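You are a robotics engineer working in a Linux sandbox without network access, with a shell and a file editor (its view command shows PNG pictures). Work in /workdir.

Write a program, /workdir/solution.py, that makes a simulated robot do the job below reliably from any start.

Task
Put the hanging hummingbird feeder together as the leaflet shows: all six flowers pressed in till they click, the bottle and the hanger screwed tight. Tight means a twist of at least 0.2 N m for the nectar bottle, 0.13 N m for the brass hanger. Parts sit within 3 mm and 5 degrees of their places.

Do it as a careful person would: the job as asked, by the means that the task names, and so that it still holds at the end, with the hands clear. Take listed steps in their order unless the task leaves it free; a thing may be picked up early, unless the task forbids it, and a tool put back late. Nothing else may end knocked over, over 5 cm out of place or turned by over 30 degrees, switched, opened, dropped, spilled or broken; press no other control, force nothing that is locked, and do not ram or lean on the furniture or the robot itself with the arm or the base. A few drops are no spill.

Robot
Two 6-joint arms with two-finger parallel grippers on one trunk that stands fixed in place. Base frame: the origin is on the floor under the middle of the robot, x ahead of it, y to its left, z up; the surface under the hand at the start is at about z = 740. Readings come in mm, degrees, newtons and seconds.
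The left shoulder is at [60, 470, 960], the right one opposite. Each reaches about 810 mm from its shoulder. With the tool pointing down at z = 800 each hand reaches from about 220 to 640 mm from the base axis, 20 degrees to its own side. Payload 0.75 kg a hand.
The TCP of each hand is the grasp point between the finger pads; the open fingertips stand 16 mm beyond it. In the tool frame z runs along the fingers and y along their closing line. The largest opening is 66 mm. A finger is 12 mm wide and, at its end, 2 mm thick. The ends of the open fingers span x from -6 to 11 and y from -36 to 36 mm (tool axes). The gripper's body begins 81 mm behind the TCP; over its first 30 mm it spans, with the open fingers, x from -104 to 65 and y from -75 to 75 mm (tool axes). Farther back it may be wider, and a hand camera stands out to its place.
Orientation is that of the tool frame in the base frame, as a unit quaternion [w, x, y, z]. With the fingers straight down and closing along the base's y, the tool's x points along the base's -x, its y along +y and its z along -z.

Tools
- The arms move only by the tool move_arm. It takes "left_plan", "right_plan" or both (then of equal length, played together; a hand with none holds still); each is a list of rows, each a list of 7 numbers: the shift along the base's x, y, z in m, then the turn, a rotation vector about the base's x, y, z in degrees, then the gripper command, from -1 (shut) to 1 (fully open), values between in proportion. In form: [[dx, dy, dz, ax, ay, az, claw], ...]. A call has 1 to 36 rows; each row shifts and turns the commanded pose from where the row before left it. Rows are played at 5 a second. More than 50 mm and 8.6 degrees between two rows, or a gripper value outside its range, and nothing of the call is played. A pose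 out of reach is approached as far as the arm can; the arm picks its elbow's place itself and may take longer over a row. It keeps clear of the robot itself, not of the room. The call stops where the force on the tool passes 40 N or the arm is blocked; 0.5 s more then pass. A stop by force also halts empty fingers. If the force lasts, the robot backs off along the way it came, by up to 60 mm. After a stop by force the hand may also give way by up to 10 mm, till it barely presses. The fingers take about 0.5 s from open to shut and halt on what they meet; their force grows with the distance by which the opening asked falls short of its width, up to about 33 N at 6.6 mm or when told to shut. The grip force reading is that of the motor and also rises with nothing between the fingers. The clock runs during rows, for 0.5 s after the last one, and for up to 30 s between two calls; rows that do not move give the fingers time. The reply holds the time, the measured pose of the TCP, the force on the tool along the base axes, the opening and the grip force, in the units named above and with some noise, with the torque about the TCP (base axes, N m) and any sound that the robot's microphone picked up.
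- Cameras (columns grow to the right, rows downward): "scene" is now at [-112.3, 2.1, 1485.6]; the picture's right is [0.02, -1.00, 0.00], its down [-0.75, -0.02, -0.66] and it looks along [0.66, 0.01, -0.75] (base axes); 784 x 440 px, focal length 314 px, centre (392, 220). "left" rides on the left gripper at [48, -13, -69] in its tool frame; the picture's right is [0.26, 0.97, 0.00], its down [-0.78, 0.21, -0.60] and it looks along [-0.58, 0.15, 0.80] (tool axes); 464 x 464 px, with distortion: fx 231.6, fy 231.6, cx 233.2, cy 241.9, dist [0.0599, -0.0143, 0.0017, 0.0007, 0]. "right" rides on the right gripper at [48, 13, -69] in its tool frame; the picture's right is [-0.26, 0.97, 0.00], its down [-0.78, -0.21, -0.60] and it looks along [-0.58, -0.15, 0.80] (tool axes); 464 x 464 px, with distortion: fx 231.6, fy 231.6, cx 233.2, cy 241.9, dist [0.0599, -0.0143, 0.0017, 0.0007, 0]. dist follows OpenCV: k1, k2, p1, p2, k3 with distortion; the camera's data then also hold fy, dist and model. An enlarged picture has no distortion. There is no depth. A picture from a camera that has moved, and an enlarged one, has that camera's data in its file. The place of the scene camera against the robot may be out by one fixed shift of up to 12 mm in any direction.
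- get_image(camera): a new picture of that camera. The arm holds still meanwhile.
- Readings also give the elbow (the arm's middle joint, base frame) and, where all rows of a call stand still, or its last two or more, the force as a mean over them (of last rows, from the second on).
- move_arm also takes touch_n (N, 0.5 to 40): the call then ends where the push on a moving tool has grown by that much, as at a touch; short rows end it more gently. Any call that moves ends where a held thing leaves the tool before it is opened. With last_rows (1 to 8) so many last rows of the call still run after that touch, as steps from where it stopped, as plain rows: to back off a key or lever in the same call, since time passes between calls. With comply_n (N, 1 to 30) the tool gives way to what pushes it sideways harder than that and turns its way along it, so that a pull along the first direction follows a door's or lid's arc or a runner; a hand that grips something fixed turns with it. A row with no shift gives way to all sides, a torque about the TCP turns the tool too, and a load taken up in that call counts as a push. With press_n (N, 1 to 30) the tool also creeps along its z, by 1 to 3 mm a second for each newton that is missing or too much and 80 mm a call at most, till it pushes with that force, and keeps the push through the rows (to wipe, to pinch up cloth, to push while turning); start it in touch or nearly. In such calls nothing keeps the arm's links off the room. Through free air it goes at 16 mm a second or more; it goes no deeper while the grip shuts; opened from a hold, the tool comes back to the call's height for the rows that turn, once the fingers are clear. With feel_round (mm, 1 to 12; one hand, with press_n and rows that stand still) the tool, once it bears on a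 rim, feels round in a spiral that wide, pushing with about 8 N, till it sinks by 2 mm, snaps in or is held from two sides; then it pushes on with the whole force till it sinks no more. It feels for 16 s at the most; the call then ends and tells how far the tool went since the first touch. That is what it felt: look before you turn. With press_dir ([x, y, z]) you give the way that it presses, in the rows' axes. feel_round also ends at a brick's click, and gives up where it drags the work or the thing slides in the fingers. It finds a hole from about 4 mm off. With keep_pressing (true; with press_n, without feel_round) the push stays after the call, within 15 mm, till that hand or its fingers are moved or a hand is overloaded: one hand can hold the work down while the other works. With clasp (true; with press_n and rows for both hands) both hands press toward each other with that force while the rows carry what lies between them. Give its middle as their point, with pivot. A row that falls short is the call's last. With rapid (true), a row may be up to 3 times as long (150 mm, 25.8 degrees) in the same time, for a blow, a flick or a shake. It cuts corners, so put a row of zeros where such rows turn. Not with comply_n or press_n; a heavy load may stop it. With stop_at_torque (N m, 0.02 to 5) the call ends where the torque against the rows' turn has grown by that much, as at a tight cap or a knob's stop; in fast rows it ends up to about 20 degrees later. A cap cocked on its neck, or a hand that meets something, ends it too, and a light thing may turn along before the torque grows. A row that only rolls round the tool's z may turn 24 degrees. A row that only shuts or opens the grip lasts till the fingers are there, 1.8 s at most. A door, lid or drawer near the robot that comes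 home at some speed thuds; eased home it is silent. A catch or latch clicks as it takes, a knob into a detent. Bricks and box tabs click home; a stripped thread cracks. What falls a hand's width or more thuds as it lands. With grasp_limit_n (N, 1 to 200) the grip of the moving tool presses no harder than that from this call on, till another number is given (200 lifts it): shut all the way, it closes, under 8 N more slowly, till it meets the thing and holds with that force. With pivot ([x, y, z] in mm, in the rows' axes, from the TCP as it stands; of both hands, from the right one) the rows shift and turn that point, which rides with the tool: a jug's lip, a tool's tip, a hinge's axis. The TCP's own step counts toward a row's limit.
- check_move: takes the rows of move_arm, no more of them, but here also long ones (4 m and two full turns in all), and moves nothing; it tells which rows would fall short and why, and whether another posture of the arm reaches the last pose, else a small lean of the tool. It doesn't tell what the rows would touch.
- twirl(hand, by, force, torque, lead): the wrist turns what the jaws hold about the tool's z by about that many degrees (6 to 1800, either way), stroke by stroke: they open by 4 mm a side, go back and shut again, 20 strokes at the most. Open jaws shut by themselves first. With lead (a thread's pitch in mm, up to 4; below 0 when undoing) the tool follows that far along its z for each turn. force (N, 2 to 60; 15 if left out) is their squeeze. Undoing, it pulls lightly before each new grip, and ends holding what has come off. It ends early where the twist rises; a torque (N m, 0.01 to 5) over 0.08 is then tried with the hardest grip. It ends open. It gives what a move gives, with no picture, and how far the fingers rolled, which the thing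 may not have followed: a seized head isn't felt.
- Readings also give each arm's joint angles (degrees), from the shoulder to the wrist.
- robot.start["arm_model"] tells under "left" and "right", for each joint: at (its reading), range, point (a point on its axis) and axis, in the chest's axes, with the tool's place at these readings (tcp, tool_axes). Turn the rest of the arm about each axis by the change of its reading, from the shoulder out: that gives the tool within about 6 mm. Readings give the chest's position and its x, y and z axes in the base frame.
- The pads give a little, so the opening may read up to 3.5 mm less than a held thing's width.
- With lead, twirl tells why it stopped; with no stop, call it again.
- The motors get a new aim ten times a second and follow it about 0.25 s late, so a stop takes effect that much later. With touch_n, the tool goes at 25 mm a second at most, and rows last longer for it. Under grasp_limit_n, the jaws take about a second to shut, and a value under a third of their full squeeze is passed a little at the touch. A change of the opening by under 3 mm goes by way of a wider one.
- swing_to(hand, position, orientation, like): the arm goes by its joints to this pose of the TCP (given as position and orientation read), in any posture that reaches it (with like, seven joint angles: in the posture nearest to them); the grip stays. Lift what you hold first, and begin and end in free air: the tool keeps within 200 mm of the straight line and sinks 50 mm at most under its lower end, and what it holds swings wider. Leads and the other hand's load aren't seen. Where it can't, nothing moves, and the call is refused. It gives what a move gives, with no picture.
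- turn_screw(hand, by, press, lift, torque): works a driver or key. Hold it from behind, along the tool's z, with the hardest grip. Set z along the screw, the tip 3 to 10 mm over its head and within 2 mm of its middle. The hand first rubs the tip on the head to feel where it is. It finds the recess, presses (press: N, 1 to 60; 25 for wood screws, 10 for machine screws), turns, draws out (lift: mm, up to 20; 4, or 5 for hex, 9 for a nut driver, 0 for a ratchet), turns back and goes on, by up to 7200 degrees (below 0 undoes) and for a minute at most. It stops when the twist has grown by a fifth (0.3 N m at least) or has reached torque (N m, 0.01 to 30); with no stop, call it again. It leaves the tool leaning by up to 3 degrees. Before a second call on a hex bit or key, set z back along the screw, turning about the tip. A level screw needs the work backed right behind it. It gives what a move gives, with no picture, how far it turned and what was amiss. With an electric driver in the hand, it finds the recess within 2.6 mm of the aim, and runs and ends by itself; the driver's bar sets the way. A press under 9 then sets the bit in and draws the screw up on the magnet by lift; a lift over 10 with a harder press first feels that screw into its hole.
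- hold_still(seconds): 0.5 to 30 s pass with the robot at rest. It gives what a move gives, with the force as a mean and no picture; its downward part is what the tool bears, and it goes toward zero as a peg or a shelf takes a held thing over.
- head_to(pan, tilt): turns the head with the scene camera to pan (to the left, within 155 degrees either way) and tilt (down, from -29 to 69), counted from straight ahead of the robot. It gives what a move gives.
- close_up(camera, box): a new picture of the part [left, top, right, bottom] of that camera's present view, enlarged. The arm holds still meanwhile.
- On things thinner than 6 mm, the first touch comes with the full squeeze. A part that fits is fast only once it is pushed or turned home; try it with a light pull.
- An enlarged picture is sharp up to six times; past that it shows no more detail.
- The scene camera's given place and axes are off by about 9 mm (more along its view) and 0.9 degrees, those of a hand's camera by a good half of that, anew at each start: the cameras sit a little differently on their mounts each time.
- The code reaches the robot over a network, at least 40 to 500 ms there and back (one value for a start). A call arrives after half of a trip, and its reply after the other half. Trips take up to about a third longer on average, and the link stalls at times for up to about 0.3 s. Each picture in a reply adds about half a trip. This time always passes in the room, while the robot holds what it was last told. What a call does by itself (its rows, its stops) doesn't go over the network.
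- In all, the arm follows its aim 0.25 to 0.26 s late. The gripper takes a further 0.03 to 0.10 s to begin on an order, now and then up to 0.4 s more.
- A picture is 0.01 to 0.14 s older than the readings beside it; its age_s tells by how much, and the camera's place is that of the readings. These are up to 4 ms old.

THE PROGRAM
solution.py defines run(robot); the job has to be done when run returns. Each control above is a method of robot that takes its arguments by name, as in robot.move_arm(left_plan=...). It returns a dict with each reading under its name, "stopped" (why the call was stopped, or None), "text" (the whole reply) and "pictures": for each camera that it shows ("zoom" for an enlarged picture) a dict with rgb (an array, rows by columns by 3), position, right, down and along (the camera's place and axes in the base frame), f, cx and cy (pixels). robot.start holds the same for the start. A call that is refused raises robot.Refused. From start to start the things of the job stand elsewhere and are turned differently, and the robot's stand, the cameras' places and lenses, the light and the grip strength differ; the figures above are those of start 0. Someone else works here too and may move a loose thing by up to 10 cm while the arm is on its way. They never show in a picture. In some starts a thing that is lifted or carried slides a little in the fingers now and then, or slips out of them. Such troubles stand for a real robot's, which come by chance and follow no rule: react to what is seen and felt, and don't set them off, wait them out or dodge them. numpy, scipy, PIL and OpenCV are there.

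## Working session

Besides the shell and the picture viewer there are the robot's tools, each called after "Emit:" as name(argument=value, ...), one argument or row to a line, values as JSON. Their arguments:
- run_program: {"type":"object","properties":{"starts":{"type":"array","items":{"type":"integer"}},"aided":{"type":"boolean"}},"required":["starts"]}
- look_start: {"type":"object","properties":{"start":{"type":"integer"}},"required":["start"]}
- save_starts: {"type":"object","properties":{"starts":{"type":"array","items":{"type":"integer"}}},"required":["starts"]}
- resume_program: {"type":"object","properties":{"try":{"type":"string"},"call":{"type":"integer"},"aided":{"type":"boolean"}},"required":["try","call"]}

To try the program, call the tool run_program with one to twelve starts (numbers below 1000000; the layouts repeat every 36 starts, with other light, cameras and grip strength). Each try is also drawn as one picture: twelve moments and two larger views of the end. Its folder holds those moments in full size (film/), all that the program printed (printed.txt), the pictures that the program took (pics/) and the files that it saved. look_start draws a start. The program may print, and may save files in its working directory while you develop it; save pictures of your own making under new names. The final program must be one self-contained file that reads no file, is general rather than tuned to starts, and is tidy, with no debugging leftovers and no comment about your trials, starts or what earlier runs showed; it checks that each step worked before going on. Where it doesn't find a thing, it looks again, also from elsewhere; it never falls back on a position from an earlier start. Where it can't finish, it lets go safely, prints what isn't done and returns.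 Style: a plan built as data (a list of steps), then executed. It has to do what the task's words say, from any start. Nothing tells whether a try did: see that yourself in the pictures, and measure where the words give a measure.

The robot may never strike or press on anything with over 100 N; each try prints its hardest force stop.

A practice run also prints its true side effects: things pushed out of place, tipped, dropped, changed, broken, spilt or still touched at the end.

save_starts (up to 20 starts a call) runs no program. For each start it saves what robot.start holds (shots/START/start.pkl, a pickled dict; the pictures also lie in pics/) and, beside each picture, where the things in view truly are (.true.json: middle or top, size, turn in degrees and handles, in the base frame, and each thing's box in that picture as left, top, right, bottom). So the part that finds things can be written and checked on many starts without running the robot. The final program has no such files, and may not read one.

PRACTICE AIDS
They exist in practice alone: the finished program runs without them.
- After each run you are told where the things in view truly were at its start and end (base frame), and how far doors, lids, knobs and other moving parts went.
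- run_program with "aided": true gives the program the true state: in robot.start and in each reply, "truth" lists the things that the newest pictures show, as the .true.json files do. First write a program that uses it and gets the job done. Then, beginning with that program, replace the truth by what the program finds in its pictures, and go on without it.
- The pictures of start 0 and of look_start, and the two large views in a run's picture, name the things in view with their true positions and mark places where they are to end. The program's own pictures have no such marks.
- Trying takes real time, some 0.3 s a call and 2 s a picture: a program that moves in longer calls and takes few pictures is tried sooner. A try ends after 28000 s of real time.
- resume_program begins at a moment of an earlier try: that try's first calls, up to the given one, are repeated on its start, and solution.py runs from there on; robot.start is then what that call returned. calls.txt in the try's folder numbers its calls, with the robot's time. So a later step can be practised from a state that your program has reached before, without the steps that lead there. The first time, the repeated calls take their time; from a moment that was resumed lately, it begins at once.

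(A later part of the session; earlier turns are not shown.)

```bash
cd /workdir && cat src/i_skills.py
```

```text
# -------------------------------------------------------------------- skills

class Worker:
    """Looking, picking and putting down, each with its check."""

    STANDOFF = 75.0

    def __init__(self, robot):
        self.robot, self.world = robot, World(robot)
        self.planner, self.arms = Planner(self.world), list(self.world.arms.values())
        self.grasp = None

    def named(self, name, fitted):
        return [part for part in self.world.parts if part.name == name and part.fitted == fitted]

    def held(self, arm):
        return next((part for part in self.world.parts if part.carrier is arm), None)

    # moving

    def check(self, arm, stopped):
        if stopped:
            raise Trouble(f"the {arm.hand} arm was stopped: {stopped}")
        if (part := self.held(arm)) and not self.grips(arm):
            raise Trouble(f"the {part.name} has slipped out of the fingers")

    def grips(self, arm):
        return -6 < arm.opening - self.grasp.width < 4

    def travel(self, arm, goal):
        for _ in range(2):
            arm.rebend()
            stopped = arm.follow(self.planner.route(arm, goal), settle=1)
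            if not arm.overbent():
                break
        self.check(arm, stopped)

    def slide(self, arm, offset, step=12.0):
        self.check(arm, arm.follow(arm.line(arm.tool(), shifted(arm.tool(), offset), step), settle=1))

    def approach(self, arm, goal, point=FINGERTIP, **options):
        self.check(arm, arm.reach(goal, point, **options))

    def park(self, arm):
        goal = pose((270, np.sign(arm.kinematics.shoulder[1]) * 540, 1090), pointing_down(0))
        if norm(arm.tool()[:3, 3] - goal[:3, 3]) > 60:
            self.travel(arm, goal)

    def make_way(self, arm):
        for other in self.arms:
            if other is not arm:
                self.park(other)

    # looking

    def look(self, arm, *needed):
        """Correct the belief by the hand's camera. One of the needed parts must show in it, unless all are hidden."""
        view, held = self.world.hand_view(arm), self.held(arm)
        if arm.opening > 30 and not held:
            self.world.find_fingers(arm, view)
        seen = self.world.observe(view)
        if held and not seen[held]:
            seen[held] = self.world.seek(view, held, (2, 5))
        missed = [part for part in needed if seen[part] is False]
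        if missed and not any(map(seen.get, needed)) and not any(self.world.seek(view, part, (2, 5)) for part in missed):
            raise Trouble(f"the {missed[0].name} is not where it was", missed[0])
        return seen

    def survey(self):
        """Look over the whole table with both arms out of the way; false if the feeder is not to be seen."""
        for arm in self.arms:
            self.park(arm)
        self.robot.head_to(pan=0, tilt=52)
        view, first = self.world.scene_view(), not self.world.parts
        self.world.find_boards(view)
        found = self.world.review(view)
        self.world.detect(view)
        if first:
            for arm in self.arms:
                self.calibrate(arm)
            self.world.find_boards(view)
        self.world.find_room(view)
        return found

    def calibrate(self, arm):
        """Look at the large parts from a few postures, which shows how far the readings are off."""
        shoulder = arm.kinematics.shoulder * (1, 1, 0)
        offsets = [part.middle() * (1, 1, 0) - shoulder for part in self.world.parts if part.shape.extent > 50]
        offsets = sorted(offsets, key=norm)[:2]
        self.make_way(arm)
        for offset, roll, height in zip(offsets[::-1] * 2, (45, 0, -45), (1060, 1020, 1000)):
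            spot = shoulder + unit(offset) * np.clip(norm(offset) - 30, 280, 500) + UP * height
            self.travel(arm, pose(spot, pointing_down(heading(offset) + roll)))
            self.look(arm)

    def search(self, name):
        """The loose parts of a kind; if none is known, look again, and then from elsewhere."""
        if not self.named(name, False):
            self.survey()
        for arm, bearing, roll in itertools.product(self.arms, (-50, -20, 15), (0, 100)):
            if self.named(name, False):
                break
            bearing *= np.sign(arm.kinematics.shoulder[1])
            self.make_way(arm)
            spot = arm.kinematics.shoulder + about_z(bearing) @ (500, 0, 50)
            self.travel(arm, pose(spot, pointing_down(bearing + roll * np.sign(bearing))))
            view = self.world.hand_view(arm)
            self.world.observe(view)
            self.world.detect(view)
        if not self.named(name, False):
            self.world.refuted.clear()
            raise Trouble(f"no loose {name} is to be seen")
        return self.named(name, False)

    def examine(self, part):
        """Look at a flower from the side till it is plain how it lies, which a view from above leaves open."""
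        in_hole = tilt_of(part.frame()) < 15 and any(hole.aside(part.frame()[:3, 3]) < 0 for hole in self.world.holes)
        sights, verdicts = [], []
        while part.name == "flower" and not part.carrier and not in_hole and len(sights) < 3:
            arm, tool = self.planner.viewpoint(part, sights)
            if arm is None:
                break
            self.make_way(arm)
            arm.claw = WIDE_OPEN
            self.travel(arm, tool)
            view = self.world.hand_view(arm)
            self.world.observe(view)
            verdicts.append(self.world.reconsider(self.world.enlarged(view, part), part))
            if verdicts == [None, None]:
                raise Trouble(f"the {part.name} is not where it was", part)
            sights.append(unit(part.middle() - self.world.eye(view)[:3, 3]))
            if verdicts[-1] and abs(sights[-1] @ part.frame()[:3, 2]) < 0.65:
                break
        return part

    # picking and putting down

    def pick(self, part, grasp, standoff=STANDOFF):
        arm, self.grasp = grasp.arm, grasp

        def tool(back):
            return part.frame() @ grasp.frame @ pose(-UP * back)

        self.make_way(arm)
        arm.claw = WIDE_OPEN
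        if standoff:
            self.travel(arm, tool(standoff))
            part.loosen(variance((1.5, 1.5, 0.2), (0.2, 0.2, 2)))
            self.look(arm, part)
        self.approach(arm, tool(part.kind.bite + 22), tolerance=2.5)
        self.look(arm, part)
        self.planner.failed.append(tool(0))
        arm.grip(grasp.opening)
        self.approach(arm, tool(part.kind.bite + 8), tolerance=1.5)
        self.approach(arm, shifted(tool(0), UP * grasp.sunk), tolerance=1.3)
        if grasp.sunk:
            for opening in (grasp.width + 6, grasp.width + 2):
                arm.grip(opening)
                arm.press(2, 4)
        arm.grip(0)
        if not self.grips(arm):
            raise Trouble(f"the fingers missed the {part.name}", part)
        self.planner.failed.clear()
        local = inv(arm.tool()) @ part.frame()
        pinch = apply(local, grasp.pinch)
        doubt = swivel(variance((1.5, 0.7, 1.5), (2.5, 4, 6)), apply(local, part.shape.middle) - pinch)
        part.put(arm.tool() @ shifted(local, (0, -pinch[1], 0)), doubt, arm)

    def lift(self, part):
        self.slide(part.carrier, 40 * UP)
        self.look(part.carrier)

    def bring(self, part, target, height, **options):
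        """Hold a part at a height over its target pose."""
        goal = shifted(target, UP * height) @ inv(part.local())
        self.approach(part.carrier, goal, part.local()[:3, 3], **options)

    def release(self, part, carrier=None):
        """Let go and draw the fingers back."""
        arm = part.carrier
        part.put(part.frame(), variance(1.5, (2, 2, 4)), carrier)
        arm.grip(self.grasp.width + 10)
        self.slide(arm, -arm.tool()[:3, 2] * (part.kind.bite + 30), 10)

    def set_down(self, part, frame):
        arm = part.carrier
        self.travel(arm, shifted(frame, UP * 30) @ inv(part.local()))
        part.loosen(variance(1.0, 2.0))
        self.look(arm)
        frame = self.world.lowered(part.shape, frame)
        self.bring(part, frame, 8, tolerance=4)
        self.slide(arm, -UP * (part.frame()[2, 3] - frame[2, 3] + 2), 3)
        self.release(part)
        rest = self.world.lowered(part.shape, squared(part.frame(), frame if tilt_of(frame) > 30 else np.eye(4)))
        part.put(rest, self.world.rest_doubt(part.shape, rest, 4.0))
        self.look(arm, part)

    def carry_out(self, move):
        self.pick(move.part, move.grasp)
        self.lift(move.part)
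        if move.stop is not None:
            self.set_down(move.part, move.stop)

    def fetch(self, name, goal):
        """Take a part so that it can go to its goal; set it down on the way, or move another, if need be."""
        for part in self.named(name, False):
            if part.carrier in self.arms:
                return part
        for _ in range(6):
            parts = sorted(self.search(name), key=lambda part: norm(part.middle() - goal.frame[:3, 3]))
            moves = itertools.chain((self.planner.move_toward(self.examine(part), goal) for part in parts),
                                    (self.planner.unblock(part, goal) for part in parts))
            move = next((move for move in moves if move.part), None)
            if move is None:
                break
            self.carry_out(move)
            if move.stop is None:
                return move.part
        raise Trouble(f"the {name} is out of reach", *self.named(name, False))

    def let_go(self):
        """Set down what is held, open both hands and take them clear."""
        for arm in self.arms:
            part = self.held(arm)
            if part and part.threaded:
                part.put(part.frame(), variance(3.0, 3.0), self.named("basin", True)[0])
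            elif part:
                self.put_away(part)
            if arm.tool()[2, 3] < 1000:
                arm.grip(max(arm.claw, arm.opening + 12))
                arm.follow(arm.line(arm.tool(), arm.tool() @ pose(-45 * UP), 10), settle=1)
            arm.grip(WIDE_OPEN)

    def put_away(self, part):
        """Find a held part a place on the table, as gently as can still be done."""
        arm = part.carrier
        with contextlib.suppress(Trouble):
            self.check(arm, None)
            self.slide(arm, 25 * UP)
            self.look(arm)
            move = self.planner.relay(part, [self.grasp._replace(frame=inv(part.local()))])
            if move.part:
                self.set_down(part, move.stop)
        if part.carrier is arm:
            self.world.parts.remove(part)
            if arm.opening > 2:
                arm.press(2, 36)
```

```bash
cd /workdir && cat src/j_job.py
```

```text
# ------------------------------------------------------------------- the job

class Thread(NamedTuple):
    strokes: int   # about how many of the wrist it takes
    torque: float  # N m to tighten to, with a margin over what counts as tight
    press: float   # N that keep the feeder from turning along


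class Step(NamedTuple):
    action: str
    part: str
    onto: str = "table"
    seat: np.ndarray = np.eye(4)  # the part's final pose in the frame of what it goes onto
    entry: float = 0.0            # the height over the seat at which the two first meet
    slant: float = 0.0            # how far the fingers may slant against its axis
    thread: Thread = None


PLAN = [
    Step("stand", "basin", slant=50),
    Step("slip_on", "ring", "basin", pose(12 * UP), entry=20, slant=35),
    Step("slip_on", "cover", "basin", pose(32 * UP), entry=16, slant=45),
    *[Step("click_in", "flower", "cover", port @ pose(-10.5 * UP), entry=10.5, slant=25) for port in PORTS],
    Step("press_home", "flower", "cover"),
    Step("screw_on", "bottle", "basin", pose(37.3 * UP), entry=10.7, thread=Thread(4, 0.40, 12)),
    Step("slip_on", "moat", "bottle", pose(123.5 * UP), entry=38.5, slant=35),
    Step("screw_on", "hanger", "bottle", pose(149.5 * UP), entry=12.5, thread=Thread(5, 0.23, 10)),
    Step("press_home", "flower", "cover"),
]


class Assembler(Worker):
    """The actions that the plan is made of."""

    ATTEMPTS = 8

    def base(self, step):
        return self.named(step.onto, True)[0]

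    def goal(self, step):
        base = self.base(step)
        seat = base.frame() @ step.seat

        def liking(arm, tool):
            """A screw wants the wrist wound back, a flower the camera turned to the cover."""
            if step.thread:
                return 0.2 * (arm.kinematics.joints(tool)[5] + 170)
            return 0.2 * (norm(step.seat[:2, 3]) + tool[:2, 0] @ (base.frame() - seat)[:2, 3])

        return Goal(seat, step.slant, liking)

    def clear_site(self):
        """Move small parts out of the place that the ring will take."""
        for part in list(self.world.parts):
            if not part.fitted and part.shape.radius < 30 and self.planner.in_the_way(part, self.planner.site[None]):
                self.let_go()
                move = self.planner.relay(part, self.planner.grasps(self.examine(part)))
                if move.part:
                    self.carry_out(move)

    def keep_site(self):
        """Follow a feeder that was moved; a basin that is still bare is stood anew."""
        fitted = [part for part in self.world.parts if part.fitted]
        if len(fitted) < 2 and all(norm((part.middle() - self.planner.site)[:2]) > 30 for part in fitted):
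            self.let_go()
            self.stand(PLAN[0])
        self.planner.site = self.named("basin", True)[0].frame()[:3, 3]
        if len(fitted) < 2:
            self.clear_site()

    def hover(self, part, step, drift=np.zeros(3)):
        """Bring a held part just over the place where it goes in, allowing for a drift on the way down."""
        arm, base, goal = part.carrier, self.base(step), self.goal(step)
        for spare in (4, 9):
            _, best = self.planner.placing(part, arm, inv(part.local()), goal.frames(spare), goal.liking)
            if best is not None:
                break
        else:
            raise Trouble(f"the {part.name} cannot be brought to its place as it is held")
        seat = inv(base.frame()) @ best @ pose(-spare * UP)
        self.travel(arm, shifted(base.frame() @ seat, UP * (step.entry + 30)) @ inv(part.local()))
        part.loosen(variance(1.0, 2.0))
        self.world.jolt(1, 3)
        marks = [mark for mark in self.world.parts if mark.fitted and base in (mark, mark.carrier)]
        sightings = [self.look(arm, *marks)[part]]
        for height, tolerance in ((12, 1.5), (5, 0.7)):
            self.bring(part, shifted(base.frame() @ seat, -drift), step.entry + height, tolerance=tolerance)
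            sightings.append(self.look(arm)[part])
        if not any(sightings):
            raise Trouble(f"the {part.name} has shifted in the fingers")

    def height(self, part, step):
        """How far a part is over its seat."""
        return (inv(self.base(step).frame() @ step.seat) @ part.frame())[2, 3]

    def aside(self, part, step):
        """How far a part is off the middle of its seat."""
        return (part.frame() - self.base(step).frame() @ step.seat)[:3, 3] * (1, 1, 0)

    def lower_in(self, part, step, depth):
        """Lower a held part till it is so deep in. If it bears on the rim, feel round for the way.

        A screw that came down well off the middle would tip in the fingers at that; it is aimed anew instead.
        """
        arm, drift = part.carrier, np.zeros(3)
        for left in range(4, -1, -1):
            self.hover(part, step, drift)
            arm.press(3, min(36, int(12 + step.entry / 1.5)))
            on_rim = self.height(part, step) > step.entry - max(depth, 4)
            if on_rim and step.thread and left and norm(self.aside(part, step)) > 2.5:
                drift = 0.5 * (drift + self.aside(part, step))
            else:
                if on_rim:
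                    arm.press(5, 36, feel_round=3)
                part.loosen(variance(1.0, 2.0))
                seen = self.look(arm)[part]
                askew = step.thread and (seen is False or norm(self.aside(part, step)) > 4)
                if not askew and -7 < self.height(part, step) < step.entry - depth:
                    return
            self.slide(arm, 15 * UP)
        raise Trouble(f"the {part.name} does not go onto the {step.onto}")

    def seat(self, part, step, doubt, height=0.0):
        """Take a part to be in line with its seat, at the turn that it has."""
        place = self.base(step).frame() @ step.seat
        yaw = heading((inv(place) @ part.frame())[:3, 0])
        part.put(place @ pose(UP * height, about_z(yaw)), doubt, self.base(step))

    def confirm(self, part, step, arm, clicked=False):
        """See that a part that was let go sits in its seat, and count it as fitted."""
        self.seat(part, step, variance((1, 1, 2.5), (0.5, 0.5, 40) if step.thread else (2, 2, 15)))
        self.world.jolt(2, 4)
        self.look(arm, *[part] * (not clicked))
        slant = angle_between(part.frame()[:3, 2], self.base(step).frame()[:3, 2])
        if not clicked and (self.height(part, step) > 3.5 or slant > 4.5 + 20 / part.shape.radius):
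            raise Trouble(f"the {part.name} does not sit in its place")
        self.seat(part, step, variance((0.4, 0.4, 0.1), (0.05, 0.05, 4)))
        part.fitted = True

    # actions

    def stand(self, step):
        """Stand the basin where there is room and where one hand can do all the fitting."""
        for basin in self.named(step.part, True):
            basin.fitted = False
        basin = self.search(step.part)[0]
        self.planner.choose_site(basin)
        self.clear_site()
        if norm((basin.frame()[:3, 3] - self.planner.site)[:2]) > 8:
            goal = Goal(pose(self.planner.site), step.slant)
            basin = self.fetch(step.part, goal)
            _, frame = self.planner.placing(basin, basin.carrier, inv(basin.local()), goal.frames())
            if frame is None:
                raise Trouble("the basin cannot be brought to its place as it is held")
            self.set_down(basin, frame)
        foot = basin.frame()[:3, 3]
        basin.put(pose((*foot[:2], *self.world.floor(foot[None]))), variance((2, 2, 0.1), (0.05, 0.05, 0)))
        basin.fitted = True

    def slip_on(self, step):
        self.keep_site()
        part = self.fetch(step.part, self.goal(step))
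        arm = part.carrier
        self.lower_in(part, step, 7)
        arm.press(1, 4)
        self.release(part, self.base(step))
        self.confirm(part, step, arm)

    def click_in(self, step):
        flower = self.fetch(step.part, self.goal(step))
        arm, before = flower.carrier, self.clicks()
        for _ in range(3):
            self.hover(flower, step)
            arm.press(10, 16, feel_round=3)
            clicked = self.clicks() > before
            arm.press(1, 4)
            if clicked:
                break
            felt = self.height(flower, step)
            flower.loosen(variance(1.5, 3.0))
            self.look(arm)
            if max(felt, self.height(flower, step)) < 4:
                break
            self.slide(arm, 15 * UP)
        else:
            raise Trouble("the flower does not go into its port")
        self.release(flower, self.base(step))
        for _ in range(2):
            if self.clicks() <= before:
                self.poke(flower, arm)
        self.confirm(flower, step, arm, self.clicks() > before)

    def clicks(self):
        """How many flowers were heard to click in, less those heard to pop out again."""
        return sum(arm.clicks for arm in self.arms)

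    def poke(self, flower, arm):
        """Press on a flower that stands in its port with the shut fingertips, harder if it does not click."""
        before, frames = self.clicks(), Goal(squared(flower.frame(), np.eye(4)), 0).frames(14)
        grasps = [grasp_frame(flower.kind, 0, slant) for slant in (0, 24, -24, 39, -39)]
        (cost, frame), grasp = min(((self.planner.placing(flower, arm, grasp, frames), grasp) for grasp in grasps),
                                   key=lambda option: option[0][0])
        if cost == np.inf:
            return
        self.make_way(arm)
        arm.claw = WIDE_OPEN
        self.travel(arm, shifted(frame @ grasp, 25 * UP))
        self.world.jolt(2, 4)
        self.look(arm)
        arm.grip(0)
        top = apply(flower.frame(), UP * flower.shape.height) + 8 * UP
        self.approach(arm, shifted(arm.tool(), top - apply(arm.tool(), FINGERTIP)), tolerance=1.2)
        for force in (12, 22):
            if self.clicks() <= before:
                arm.press(force, 10)
        arm.press(1, 4)
        self.slide(arm, 40 * UP)
        arm.grip(WIDE_OPEN)

    def press_home(self, step):
        """Press the flowers again, one by one, for as long as a click is missing."""
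        flowers, arm = self.named(step.part, True), self.planner.fitter
        for flower in flowers:
            if self.clicks() < len(flowers):
                self.poke(flower, arm)
        arm.clicks += len(flowers) - self.clicks()

    def screw_on(self, step):
        """Start a part on its thread, or go on with one that is started, and turn it till it is tight."""
        part = next((part for part in self.named(step.part, False) if part.threaded), None)
        if part:
            move = self.planner.direct(part, self.planner.grasps(part), self.goal(step))
            if not move.part:
                raise Trouble(f"the {part.name} cannot be taken again")
            self.pick(part, move.grasp)
        else:
            part = self.fetch(step.part, self.goal(step))
            self.lower_in(part, step, -1)
            part.threaded = True
        arm = part.carrier
        for count in range(step.thread.strokes + 4):
            tight = self.stroke(part, step.thread, count >= step.thread.strokes)
            height = np.clip(self.height(part, step), 0, step.entry)
            arm.press(1, 4)
            self.release(part, self.base(step))
            self.world.jolt(4, 20)
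            if tight:
                return self.confirm(part, step, arm)
            self.seat(part, step, variance((0.5, 0.5, 2), (0.3, 0.3, 15)), height)
            self.regrip(part, arm)
        raise Trouble(f"the {part.name} does not come tight")

    def stroke(self, part, thread, due):
        """Turn a held screw as far as the wrist goes; true once it bears the full twist.

        It runs under a light push; where it resists, a harder push keeps the feeder from turning along.
        Fingers that slide down it have given all the twist that they can.
        """
        arm, force, resists = part.carrier, 3, due
        lowest, most = arm.tool()[2, 3] - 6, 0.0
        for _ in range(30):
            if arm.tool()[2, 3] < lowest:
                return most > 0.8 * thread.torque
            if arm.q[5] > 148 or arm.opening < part.kind.width - 4:
                break
            if resists:
                force = min(max(force, 0.5 * thread.press) + 0.25 * thread.press, 1.25 * thread.press)
                arm.press(force, 4)
                self.check(arm, arm.twist(part.middle(), 9, 3, force))
            else:
                force = 3
                self.check(arm, arm.twist(part.middle(), min(32, 155 - arm.q[5]), 8, force))
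            if arm.torque() > thread.torque + (0 if resists else 0.15):
                return True
            resists, most = arm.torque() > 0.06 + 0.005 * force, max(most, arm.torque())
        return False

    def regrip(self, part, arm):
        """Wind the wrist back and take hold again."""
        arm.claw = WIDE_OPEN
        self.check(arm, arm.follow(arm.arc(arm.q, np.r_[arm.q[:5], -155]), settle=1))
        self.look(arm, part)
        spin = heading(-(inv(part.frame()) @ arm.tool())[:3, 0])
        opening = min(WIDE_OPEN, part.kind.width + 12)
        self.pick(part, self.grasp._replace(frame=grasp_frame(part.kind, spin, 0), opening=opening, sunk=0), standoff=0)

    # running the plan

    def allow_for_drop(self, step):
        """A part that went missing may have fallen into its seat; the next survey keeps it only if it shows there."""
        if step.part in self.world.missing() and self.named(step.onto, True):
            base, doubt = self.base(step), variance((3, 3, 6), (6, 6, 30))
            part = Part(step.part, self.world.belief, base.frame() @ step.seat @ pose(5 * UP), doubt, base)
            part.threaded = bool(step.thread)
            self.world.parts.append(part)

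    def recover(self, step, trouble):
        """Free the hands, unless only the feeder was lost from sight, and take a fresh look at everything."""
        for part in trouble.args[1:]:
            if part in self.world.parts and not part.carrier and not part.fitted:
                self.world.refuted.append((part.kind, part.frame()))
                self.world.parts.remove(part)
        if not (any(part.fitted for part in trouble.args[1:]) and self.survey()):
            self.let_go()
            self.allow_for_drop(step)
            if not self.survey() and len(self.world.landmarks()) == 1:
                self.world.parts.remove(*self.world.landmarks())

    def do(self, step):
        trouble = Trouble("")
        for attempt in range(self.ATTEMPTS):
            try:
                if attempt:
                    self.recover(step, trouble)
                if not self.world.parts:
                    self.survey()
                getattr(self, step.action)(step)
                return True
            except Trouble as error:
                trouble = error
            except (self.robot.Refused, ValueError, IndexError) as error:
                trouble = Trouble(repr(error))
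            print(f"{step.part} onto {step.onto}:", trouble.args[0])
        return False

    def work(self, plan):
        """Do the steps in order; gives those that are left."""
        left = list(itertools.dropwhile(self.do, plan))
        with contextlib.suppress(Trouble):
            self.let_go()
            for arm in self.arms:
                self.park(arm)
        return left


def run(robot):
    left = Assembler(robot).work(PLAN)
    if left:
        print("Not done:", ", ".join(f"{step.part} onto {step.onto}" for step in left))
    else:
        print("The feeder is put together.")
```

```bash
cd /workdir && cat src/g_world.py
```

```text
# ----------------------------------------------------------------- the table

class Slab(NamedTuple):
    """A raised flat on the table: the pose of its top, its half sizes and its corner radius."""
    top: np.ndarray
    half: tuple
    rounding: float = 0.0

    def aside(self, points):
        beyond = abs(apply(inv(self.top), points)[..., :2]) - self.half
        return norm(np.maximum(beyond, 0), axis=-1) + np.minimum(beyond.max(-1), 0) - self.rounding

    def distance(self, points):
        gaps = np.stack([self.aside(points), points[..., 2] - self.top[2, 3]], -1)
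        return norm(np.maximum(gaps, 0), axis=-1) + np.minimum(gaps.max(-1), 0)


BOARD = ((0, 0, 9), (130, 120))
BLOCKS = [((-58, -75, 21), (64, 41)), ((77, 62, 25), (31, 31))]
BARS = [((52, 0, 19), (7, 100)), ((-52, 0, 19), (7, 100))]
BLOCK_HOLES = np.array([(x, y, 21) for x in (-104, -58, -12) for y in (-97, -53)] + [(77, 62, 25)], float)
LEDGES = {"cover": (5, 59), "ring": (7, 86)}  # height and radius of what a dropped part may lie on
TABLE_TOP = Slab(pose((0, 0, TABLE)), (3000, 3000))
ROBOT_DECK = Slab(pose((0, 0, 835)), (195, 700))
CELL = 3.0
MAP = grid(*(np.arange(low, high, CELL) for low, high in WORKSPACE.T + [(0, 70), (0, 0)]), [TABLE])[:, :, 0]


def squared(frame, rest):
    """The frame with its axis set plumb, if that of the pose at rest is."""
    if 1 < tilt_of(rest) < 179:
        return frame
    return pose(frame[:3, 3], swing(frame[:3, 2], rest[:3, 2]) @ frame[:3, :3])


class World:
    """What the cameras have shown of the table and the parts on it."""

    ZOOM = 4

    def __init__(self, robot):
        self.robot, self.belief = robot, Belief()
        self.arms = {hand: Arm(robot, hand, self.belief) for hand in HANDS}
        self.parts, self.boards, self.slabs, self.holes, self.refuted, self.gains = [], [], [], [], [], {}
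        self.room, self.leeway = np.zeros(MAP.shape[:2]), np.full(MAP.shape[:2], 200.0)
        self.belief.fade("scene", 0.0, variance(8.0, 0.7))
        self.fingers = {hand: [] for hand in HANDS}
        for hand, arm in self.arms.items():
            self.find_fingers(arm, View(robot.start["pictures"][hand], hand))

    # cameras

    def eye(self, view):
        """The true pose of the camera that has just taken this picture."""
        if view.camera == "scene":
            return nudged(view.reported, self.belief["scene"])
        arm = self.arms[view.camera]
        return arm.tool(view.q) @ arm.camera()

    def eye_blocks(self, view):
        return ["scene"] if view.camera == "scene" else [(view.camera, "mount"), *self.arms[view.camera].blocks()]

    def develop(self, picture, camera):
        """A view with its white balance taken from the wood, and the fingers masked."""
        view = View(picture, camera, self.gains.get(camera, 1.0))
        arm = self.arms.get(camera)
        if arm:
            arm.q = view.q = arm.kinematics.joints(view.reported @ inv(arm.mount))
            view.block_fingers(inv(arm.camera()), arm.opening)
        if camera not in self.gains:
            rgb, shown = self.overhead(view, 0)
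            rgb = rgb[shown & (rgb.max(2) > 70)]
            warmth = rgb[:, 0] / (rgb[:, 2] + 1)
            wood = rgb[(warmth > np.percentile(warmth, 45)) & (warmth < np.percentile(warmth, 80))]
            self.gains[camera] = WOOD / np.median(wood, axis=0)
            view.rgb *= np.float32(self.gains[camera])
        return view

    def hand_view(self, arm):
        return self.develop(self.robot.get_image(camera=arm.hand)["pictures"][arm.hand], arm.hand)

    def piece(self, camera, corner, size):
        box = [*map(float, corner), *map(float, corner + size)]
        return self.robot.close_up(camera=camera, box=box)["pictures"]["zoom"]

    def enlarged(self, view, part):
        """A closer view of what lies round a part."""
        size = view.size // self.ZOOM
        corner = np.clip(view.project(apply(inv(self.eye(view)), part.middle())) - size / 2, 0, view.size - size)
        return self.develop(self.piece(view.camera, corner.round(), size), view.camera)

    def scene_view(self):
        """The whole table, pieced together from enlarged pictures."""
        whole = View(self.robot.get_image(camera="scene")["pictures"]["scene"], "scene")
        corners = np.r_[grid(*WORKSPACE.T, [TABLE]).reshape(-1, 3), [[700, 0, TABLE + 170]]]
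        pixels = whole.project(apply(inv(self.eye(whole)), corners))
        tile = whole.size // self.ZOOM
        counts = np.minimum(np.ceil(np.ptp(pixels, axis=0) / tile), self.ZOOM).astype(int)
        first = np.clip((pixels.min(0) + pixels.max(0) - counts * tile) // 2, 0, whole.size - counts * tile)
        tiles = [[self.piece("scene", corner, tile) for corner in column]
                 for column in first + grid(*map(range, counts)) * tile]
        rgb = np.hstack([np.vstack([piece["rgb"] for piece in column]) for column in tiles])
        return self.develop(dict(tiles[0][0], rgb=rgb), "scene")

    def overhead(self, view, height):
        """The picture as seen from straight above, true at a height over the table."""
        points = apply(inv(self.eye(view)), MAP + UP * height)
        pixels = view.project(points)
        return view.sample(pixels), view.shows(pixels) & (points[..., 2] > 50)

    def find_fingers(self, arm, view):
        """Place a camera on its hand by the fingertips. A fit counts only if the earlier ones do not outvote it."""
        fit, places, mount = view.find_fingers(inv(arm.camera()), arm.opening), self.fingers[arm.hand], (arm.hand, "mount")
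        if fit.support > 0.6:
            places.append(fit.frame[:3, 3])
            alike = norm(np.array(places)[:, None] - places, axis=2) < 2.5
            if alike[-1].sum() > alike[~alike[-1]].sum(1).max(initial=0):
                if norm(places[-1] - inv(arm.camera())[:3, 3]) > 3:
                    self.belief.fade(mount, 1.0, variance(4.0, 0.2))
                self.belief.learn_fit([mount], lambda: inv(arm.camera()), fit, np.zeros(3), variance(0.25, 0.2))

    # boards and free room

    def find_boards(self, view):
        rgb, shown = self.overhead(view, BOARD[0][2])
        coloured = np.max([likeness(rgb, colour) for colour in (RED, GREEN, YELLOW)], axis=0) > 0
        grey = np.clip((rgb[..., 2] / (rgb.max(2) + 1) - 0.74) / 0.08, -1, 1) * (shown & ~coloured)
        grey = np.pad(np.where(rgb.max(2) < 60, 0, grey), 30).astype(np.float32)
        patch = grid(*[np.arange(-64, 65) * CELL] * 2, [0])[:, :, 0]
        yaws, scores = np.arange(-90, 90, 1.5), []
        for yaw in yaws:
            aside = Slab(pose(axes=about_z(yaw)), BOARD[1]).aside(patch)
            template = np.select([aside < -15, aside < 0, aside < 12], [0.3, 1, -1], 0)
            scores.append(cv2.matchTemplate(grey, (template / abs(template).sum()).astype(np.float32), cv2.TM_CCORR))
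        scores, self.boards = np.array(scores), []
        middles = MAP[34:-34, 34:-34]
        scores[:, middles[..., 0] > 660] = 0
        while scores.max() > 0.4 and len(self.boards) < 2:
            k, i, j = np.unravel_index(scores.argmax(), scores.shape)
            scores[:, norm(middles - middles[i, j], axis=2) < 220] = 0
            fits = [self.align_board(view, pose(middles[i, j], about_z(yaws[k] + quarter))) for quarter in (0, 90)]
            frames = [self.eye(view) @ fit.frame @ pose(axes=about_z(half))
                      for fit in sorted(fits, key=lambda fit: -fit.seen) for half in (0, 180)]
            holes = [self.dark_holes(view, frame) for frame in frames]
            frame = frames[np.argmax(holes) if max(holes) > 2 else 0]
            self.boards.append((view.reported, inv(self.eye(view)) @ frame, BLOCKS if max(holes) > 2 else BARS))
        self.lay_boards()

    def lay_boards(self):
        """Put the boards where the scene camera, as now calibrated, saw them."""
        self.slabs, self.holes = [], []
        for reported, seen, holders in self.boards:
            eye = nudged(reported, self.belief["scene"])
            ray = eye[:3, :3] @ seen[:3, 3]
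            frame = pose(eye[:3, 3] + ray * (TABLE - eye[2, 3]) / ray[2], about_z(heading((eye @ seen)[:3, 0])))
            self.slabs += [Slab(frame @ pose(top), half) for top, half in [BOARD, *holders]]
            if holders == BLOCKS:
                self.holes += [Slab(frame @ pose((x, y, BOARD[0][2])), (0, 0), radius)
                               for (x, y, _), radius in zip(BLOCK_HOLES, [8] * 6 + [17])]

    def align_board(self, view, board):
        """Pull a board's pose onto the outline of its top."""
        corners = np.array([(1, 1, 1), (-1, 1, 1), (-1, -1, 1), (1, -1, 1), (1, 1, 1)]) * (*BOARD[1], BOARD[0][2])
        points = np.concatenate([np.linspace(a, b, 40)[2:-2] for a, b in itertools.pairwise(corners)])
        tangents = np.repeat(unit(np.diff(corners, axis=0)), 36, axis=0)
        guess = inv(self.eye(view)) @ board
        sides = np.tile([WHITE, NOTHING], (len(points), 1))
        return view.align(lambda at: (points, view.normals(at, points, tangents), sides),
                          lambda change: nudged(guess, change), variance((5, 5, 0.01), (0.01, 0.01, 2)),
                          9 * view.scale(guess[:3, 3]), view.scale(guess[:3, 3]))

    def dark_holes(self, view, board):
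        """How many round dark spots lie where a board with this pose has its small holes."""
        near = grid(*[np.arange(-12, 13, 1.5)] * 2, [0]).reshape(-1, 3)
        rim = np.array([about_z(angle)[:, 0] * 7.5 for angle in range(0, 360, 45)])
        light = [view.sample(view.project(apply(inv(self.eye(view)) @ board, BLOCK_HOLES[:6, None] + near + offset)))
                 .min(2) for offset in [np.zeros(3), *rim]]
        return int(((np.min(light[1:], axis=0) - 1.6 * light[0]).max(1) > 10).sum())

    def not_wood(self, view, height):
        rgb, shown = self.overhead(view, height)
        coloured = np.max([likeness(rgb, colour) for colour in (RED, GREEN, YELLOW, WHITE)], axis=0) > -0.4
        return coloured | (likeness(rgb, DARK) > 0) | ~shown

    def find_room(self, view):
        """How far each place is from the table's edge and from foreign things, and from the tall ones at the back."""
        pixels = view.project(apply(inv(self.eye(view)), MAP))
        known = (view.cast(self.things(view), pixels)[2] >= 0).reshape(MAP.shape[:2])
        for slab in self.slabs:
            known |= slab.aside(MAP) < 10
        foreign = self.not_wood(view, 0) & ~ndimage.binary_dilation(known, iterations=4)
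        foreign = ndimage.binary_opening(np.pad(foreign, 3, constant_values=True), iterations=2)
        self.room = CELL * ndimage.distance_transform_edt(~foreign)[3:-3, 3:-3]
        self.room = np.minimum(self.room, WORKSPACE[1, 0] - 60 - MAP[..., 0])
        tall = foreign[3:-3, 3:-3] & (MAP[..., 0] > 600)
        for height in (40, 80, 120, 160):
            tall &= ndimage.binary_dilation(self.not_wood(view, height), iterations=2)
        labels, _ = ndimage.label(ndimage.binary_opening(tall, iterations=2))
        tall = np.isin(labels, labels[-4]) & (labels > 0)
        tall[-1] = True
        self.leeway = CELL * ndimage.distance_transform_edt(~tall)

    def wall_distance(self, points):
        """How far points are from the tall things at the back, and from the unknown beside the table."""
        cells = np.clip((points[:, :2] - WORKSPACE[0]) // CELL, 0, np.array(MAP.shape[:2]) - 1).astype(int)
        back = np.maximum(self.leeway[cells[:, 0], cells[:, 1]] - 10, points[:, 2] - TABLE - 280)
        return np.min([back, points[:, 1] - SIDES[0], SIDES[1] - points[:, 1]], axis=0)

    def ledges(self):
        return [Slab(part.frame() @ pose(UP * height), (0, 0), radius) for name, (height, radius) in LEDGES.items()
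                for part in self.parts if part.fitted and part.name == name]

    def floor(self, points, margin=0.0):
        """The height of what a thing would stand on at these places."""
        heights = [np.where(slab.aside(points) < margin, slab.top[2, 3], TABLE) for slab in self.slabs + self.ledges()]
        floor = np.max([np.full(points.shape[:-1], TABLE), *heights], axis=0)
        for hole in self.holes:
            floor[hole.aside(points) < -margin] = hole.top[2, 3]
        return floor

    def lowered(self, shape, frame, along=UP):
        """The frame slid along a direction till the part rests."""
        for _ in range(3):
            hull = apply(frame, shape.hull)
            frame = shifted(frame, along / along[2] * (self.floor(hull) - hull[:, 2]).max())
        return frame

    def rest_doubt(self, shape, frame, aside):
        """The doubt about a part that was lowered; it is larger where it may lean on an edge."""
        hull = apply(frame, shape.hull)
        feet = hull[hull[:, 2] < hull[:, 2].min() + 2]
        if np.ptp([self.floor(feet, -11), self.floor(feet, 11)]) > 1:
            return variance((aside, aside, 5), (5, 5, 30))
        if 10 < tilt_of(frame) < 170:
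            spin = np.r_[0, 0, 0, 10 * frame[:3, 2]]
            return variance((aside, aside, 1), (2.5, 2.5, 30)) + np.outer(spin, spin)
        return variance((aside, aside, 0.4), (0.4, 0.4, 30))

    # parts

    def things(self, view, but=None):
        eye = inv(self.eye(view))
        return [(part.shape, eye @ part.frame()) for part in self.parts if part is not but]

    def take_in(self, view, part, fit):
        middle = apply(fit.frame, part.shape.middle)
        error = 0.2 + 0.3 / view.scale(middle)
        ray = middle @ fit.frame[:3, :3] * error / part.shape.extent
        blur = variance(0.5 * error, np.degrees(error / part.shape.extent) * np.array([1, 1, 2]))
        blur[:3, :3] += np.outer(ray, ray)
        return self.belief.learn_fit(self.eye_blocks(view) + part.blocks(),
                                     lambda: inv(self.eye(view)) @ part.frame(), fit, part.shape.middle, blur)

    def best_fit(self, view, kind, guess, doubt, reach, others):
        """The best of the fits from as many turns about the axis as the doubt calls for."""
        turns = [0.0]
        if kind.period and doubt[5, 5] > 10 ** 2:
            turns = np.arange(0, kind.period, kind.period / 4) - kind.period / 2
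        return max((view.refine(kind.shape, guess @ pose(axes=about_z(angle)), doubt, reach, others)
                    for angle in turns), key=lambda fit: fit.support * fit.seen ** 0.3)

    def sight(self, view, part):
        """Correct the belief by the part's outline. True if seen, False if missed, None if out of view."""
        def predict():
            return inv(self.eye(view)) @ part.frame()

        guess, shape, others = predict(), part.shape, self.things(view, part)
        middle = apply(guess, shape.middle)
        if middle[2] < 25 or shape.extent * view.scale(middle) < 8:
            return None
        shown = len(view.outline(shape, guess, others)[0])
        if shown < 14 or (view.camera == "scene" and isinstance(part.carrier, Arm)):
            return None
        doubt = self.belief.doubt(self.eye_blocks(view) + part.blocks(),
                                  lambda: difference(guess, predict(), shape.middle))
        reach = 2 + 2.5 * np.sqrt(np.trace(doubt[:3, :3]))
        if part.kind.count > 1 and reach > 30:
            return None
        if reach > 5:
            guess, _ = view.match(shape, guess, reach, others)
        reach = min(reach, 2 + shape.extent / 12)
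        fit = self.best_fit(view, part.kind, guess, 2 * doubt + variance(1.3, 0.7), reach, others)
        if fit.support > 0.55 and fit.seen > 10 and self.take_in(view, part, fit):
            return True
        return False if shown > 14 + shape.extent / 3 else None

    def observe(self, view):
        """Sight all parts, the large ones first."""
        seen = {part: self.sight(view, part) for part in sorted(self.parts, key=lambda part: -part.shape.extent)}
        self.lay_boards()
        return seen

    def jolt(self, shift, spin):
        """Allow for the feeder having been pushed about, and its ring and cover turned."""
        for part in self.parts:
            if part.fitted and part.name in ("basin", "ring", "cover"):
                part.loosen(variance((0.1, 0.1, 0), (0, 0, spin)) if part.carrier else variance((shift, shift, 0), 0))

    def seek(self, view, part, spreads):
        """Sight a part that was missed, allowing for more and more movement."""
        before = self.belief.covariance.copy()
        for spread in spreads:
            if part.fitted:
                self.jolt(spread, min(3 * spread, 25))
            elif part.carrier:
                part.loosen(variance(spread, 2.5 * spread))
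            else:
                part.loosen(variance((spread, spread, 0.4), (0.5, 0.5, 3 * spread)))
            if self.sight(view, part):
                return True
        self.belief.covariance = before
        return False

    def landmarks(self):
        """The large parts of the feeder, the largest first."""
        marks = [part for part in self.parts if part.fitted and part.shape.radius > 20]
        return sorted(marks, key=lambda part: -part.shape.extent)

    def review(self, view):
        """Forget the loose parts that are not where they were; true if the feeder, if begun, is found."""
        found = any(self.seek(view, mark, (3, 45)) for mark in self.landmarks())
        self.jolt(1, 20 * found)
        for cover in (mark for mark in self.landmarks() if found and mark.name == "cover"):
            self.turn_to_flowers(view, cover)
        seen = self.observe(view)
        self.parts[:] = [part for part in self.parts if part.fitted or isinstance(part.carrier, Arm)
                         or (seen[part] or self.seek(view, part, (3,))) and self.plausible(view, part)]
        return found or not self.landmarks()

    def plausible(self, view, part):
        """Whether the colours bear a sighting out, and a part on the feeder has not strayed from its seat."""
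        _, score = view.match(part.shape, inv(self.eye(view)) @ part.frame(), 2, self.things(view, part))
        return score > 0.35 and not (part.carrier and norm(self.belief[part][:3]) > 12)

    def turn_to_flowers(self, view, cover):
        """Give the cover the turn at which the flowers in it lie on yellow."""
        petals = [apply(part.local(), (x, y, 17)) for part in self.parts if part.carrier is cover and part.fitted
                  for x, y in ((7, 0), (0, 7), (-7, 0), (0, -7))]
        if petals:
            turns = [pose(axes=about_z(angle)) for angle in range(0, 360, 4)]
            pixels = view.project(np.array([apply(inv(self.eye(view)) @ cover.frame() @ spin, petals) for spin in turns]))
            yellow = ndimage.gaussian_filter1d((likeness(view.sample(pixels), YELLOW) > 0).sum(1) * 1.0, 1, mode="wrap")
            best = yellow.argmax() if yellow.max() > yellow[0] + 2 else 0
            cover.put(cover.frame() @ turns[best], variance((0.4, 0.4, 0.1), (0.05, 0.05, 4)), cover.carrier)

    def candidates(self, view, kind, tilt, seed, reach, but=None):
        """(quality, pose at rest, fit) for a kind of part that lies at one tilt near a pixel."""
        eye, others = self.eye(view), self.things(view, but)
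        ray, shape = eye[:3, :3] @ view.rays(seed)[0], kind.shape
        mark = UP * [profile[:, 1].mean() for colour, profile, _ in shape.bodies if colour == kind.colour][-1]
        starts, matches = [], []
        for ledge in [TABLE_TOP, *self.ledges()]:
            point = eye[:3, 3] + ray * (ledge.top[2, 3] + 10 - eye[2, 3]) / ray[2]
            starts += [point] * bool(ledge.aside(point) < 0)
        yaws = range(0, 360, 24) if tilt % 180 else np.arange(0, kind.period or 1, 30)
        for start in starts:
            frames = [self.lowered(shape, pose(start - axes @ mark, axes), ray)
                      for axes in (about_z(yaw) @ turn((tilt, 0, 0)) for yaw in yaws)]
            found = [view.match(shape, inv(eye) @ frame, reach, others) for frame in frames]
            matches += sorted(found, key=lambda match: -match[1])[:2 if tilt % 180 else 1]
        for frame, score in matches:
            if score > 0.3:
                frame = self.lowered(shape, eye @ frame, eye[:3, :3] @ apply(frame, shape.middle))
                own = np.kron(np.eye(2), frame[:3, :3])
                doubt = own.T @ (self.rest_doubt(shape, frame, 6.0) + variance(1.0, 0.7)) @ own + self.belief.doubt(
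                    self.eye_blocks(view), lambda: difference(inv(eye) @ frame, inv(self.eye(view)) @ frame, shape.middle))
                fit = self.best_fit(view, kind, inv(eye) @ frame, doubt, 2 + shape.extent / 10, others)
                yield view.quality(shape, fit, others), frame, fit

    def odds(self, view, kind, tilt, rest, fit):
        """What speaks against a candidate: a rare way to lie, like colours round it, a closer look in vain."""
        refuted = sum(kind is other and abs(tilt_of(place) - tilt) < 20 and norm((place - rest)[:3, 3]) < 15
                      for other, place in self.refuted)
        return kind.rests[tilt] * 0.7 ** refuted * min(1.0, 1.3 - 2 * view.clutter(kind, fit.frame, self.things(view)))

    def explain(self, view, names, seed, reach):
        """Candidates for a patch: standing parts first, and lying ones unless it is plain already."""
        found = []
        for rank in range(4):
            for name in names:
                for tilt in list(KINDS[name].rests)[rank:rank + 1]:
                    found += [(quality * self.odds(view, KINDS[name], tilt, rest, fit), name, rest, fit)
                              for quality, rest, fit in self.candidates(view, KINDS[name], tilt, seed, reach)]
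            if max((quality for quality, *_ in found), default=0) > 0.68:
                break
        return found

    def missing(self):
        return [name for name, kind in KINDS.items() if sum(part.name == name for part in self.parts) < kind.count]

    def patches(self, view, colour, within):
        """Middle (pixel), radius and area (mm) of each unexplained patch of a colour over the table."""
        eye = self.eye(view)
        mask = (likeness(cv2.blur(view.rgb, (3, 3)), colour) > 0.1) & (view.blocked == 0)
        explained = np.zeros_like(mask)
        if len(rows):
            explained[rows, columns] = view.cast(self.things(view), np.c_[columns, rows])[0] == colour
        mask &= ~ndimage.binary_dilation(explained, iterations=4)
        _, _, boxes, middles = cv2.connectedComponentsWithStats(mask.astype(np.uint8))
        for (_, _, *size, area), seed in zip(boxes[1:], middles[1:]):
            ray = eye[:3, :3] @ view.rays(seed)[0]
            if ray[2] < -0.15:
                places = [eye[:3, 3] + ray * (TABLE + height - eye[2, 3]) / ray[2] for height in (15, 120)]
                scale = view.scale(apply(inv(eye), places[0]))
                if any(within(place) for place in places[:2 if colour == RED else 1]) and area > 25:
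                    yield seed, max(size) / 2 / scale, area / scale ** 2

    def detect(self, view, within=lambda place: ((place[:2] > WORKSPACE[0]) & (place[:2] < WORKSPACE[1])).all()):
        """Add the missing parts that this picture shows."""
        for colour in (RED, GREEN, YELLOW):
            added = True
            while added and (names := [name for name in self.missing() if KINDS[name].colour == colour]):
                found, added = [], False
                for seed, radius, area in self.patches(view, colour, within):
                    likely = [name for name in names
                              if area > 6 * KINDS[name].shape.radius and radius < 4 * KINDS[name].shape.extent]
                    found += self.explain(view, likely, seed, radius + 4)
                for quality, name, frame, fit in sorted(found, key=lambda candidate: -candidate[0]):
                    if quality > 0.28 and name in self.missing():
                        added |= self.adopt(view, name, frame, fit)

    def adopt(self, view, name, rest, fit):
        """Make a part of a fit, unless it lies in one that is known."""
        shape, frame = KINDS[name].shape, self.eye(view) @ fit.frame
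        spot = view.project(apply(fit.frame, shape.middle))
        for other in self.parts:
            apart = norm(view.project(apply(inv(self.eye(view)), other.middle())) - spot)
            if other.kind.colour == KINDS[name].colour and apart < 10 * view.scale(fit.frame[:3, 3]):
                return False
            if np.mean(other.shape.distance(apply(inv(other.frame()) @ frame, shape.hull)) < -2) > 0.1:
                return False
        frame = self.lowered(shape, squared(frame, rest), apply(frame, shape.middle) - self.eye(view)[:3, 3])
        part = Part(name, self.belief, frame, self.rest_doubt(shape, frame, 40.0))
        if not self.take_in(view, part, fit):
            return False
        self.parts.append(part)
        return True

    def reconsider(self, view, part):
        """Try every way in which a part can lie. True if it lies as believed, False if otherwise, None if it is gone."""
        shape, seed = part.shape, view.project(apply(inv(self.eye(view)), part.middle()))
        found = [one for tilt in part.kind.rests for one in self.candidates(view, part.kind, tilt, seed, 18, part)]
        quality, rest, fit = max(found, key=lambda one: one[0] * one[2].support ** 2, default=[0] * 3)
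        if quality < 0.33:
            return None
        frame = squared(self.eye(view) @ fit.frame, rest)
        if angle_between(frame[:3, 2], part.frame()[:3, 2]) < 20 and self.seek(view, part, (1, 4)):
            return True
        frame = self.lowered(shape, shifted(frame, part.middle() - apply(frame, shape.middle)))
        part.put(frame, self.rest_doubt(shape, frame, 8.0))
        return False if self.take_in(view, part, fit) else None
```

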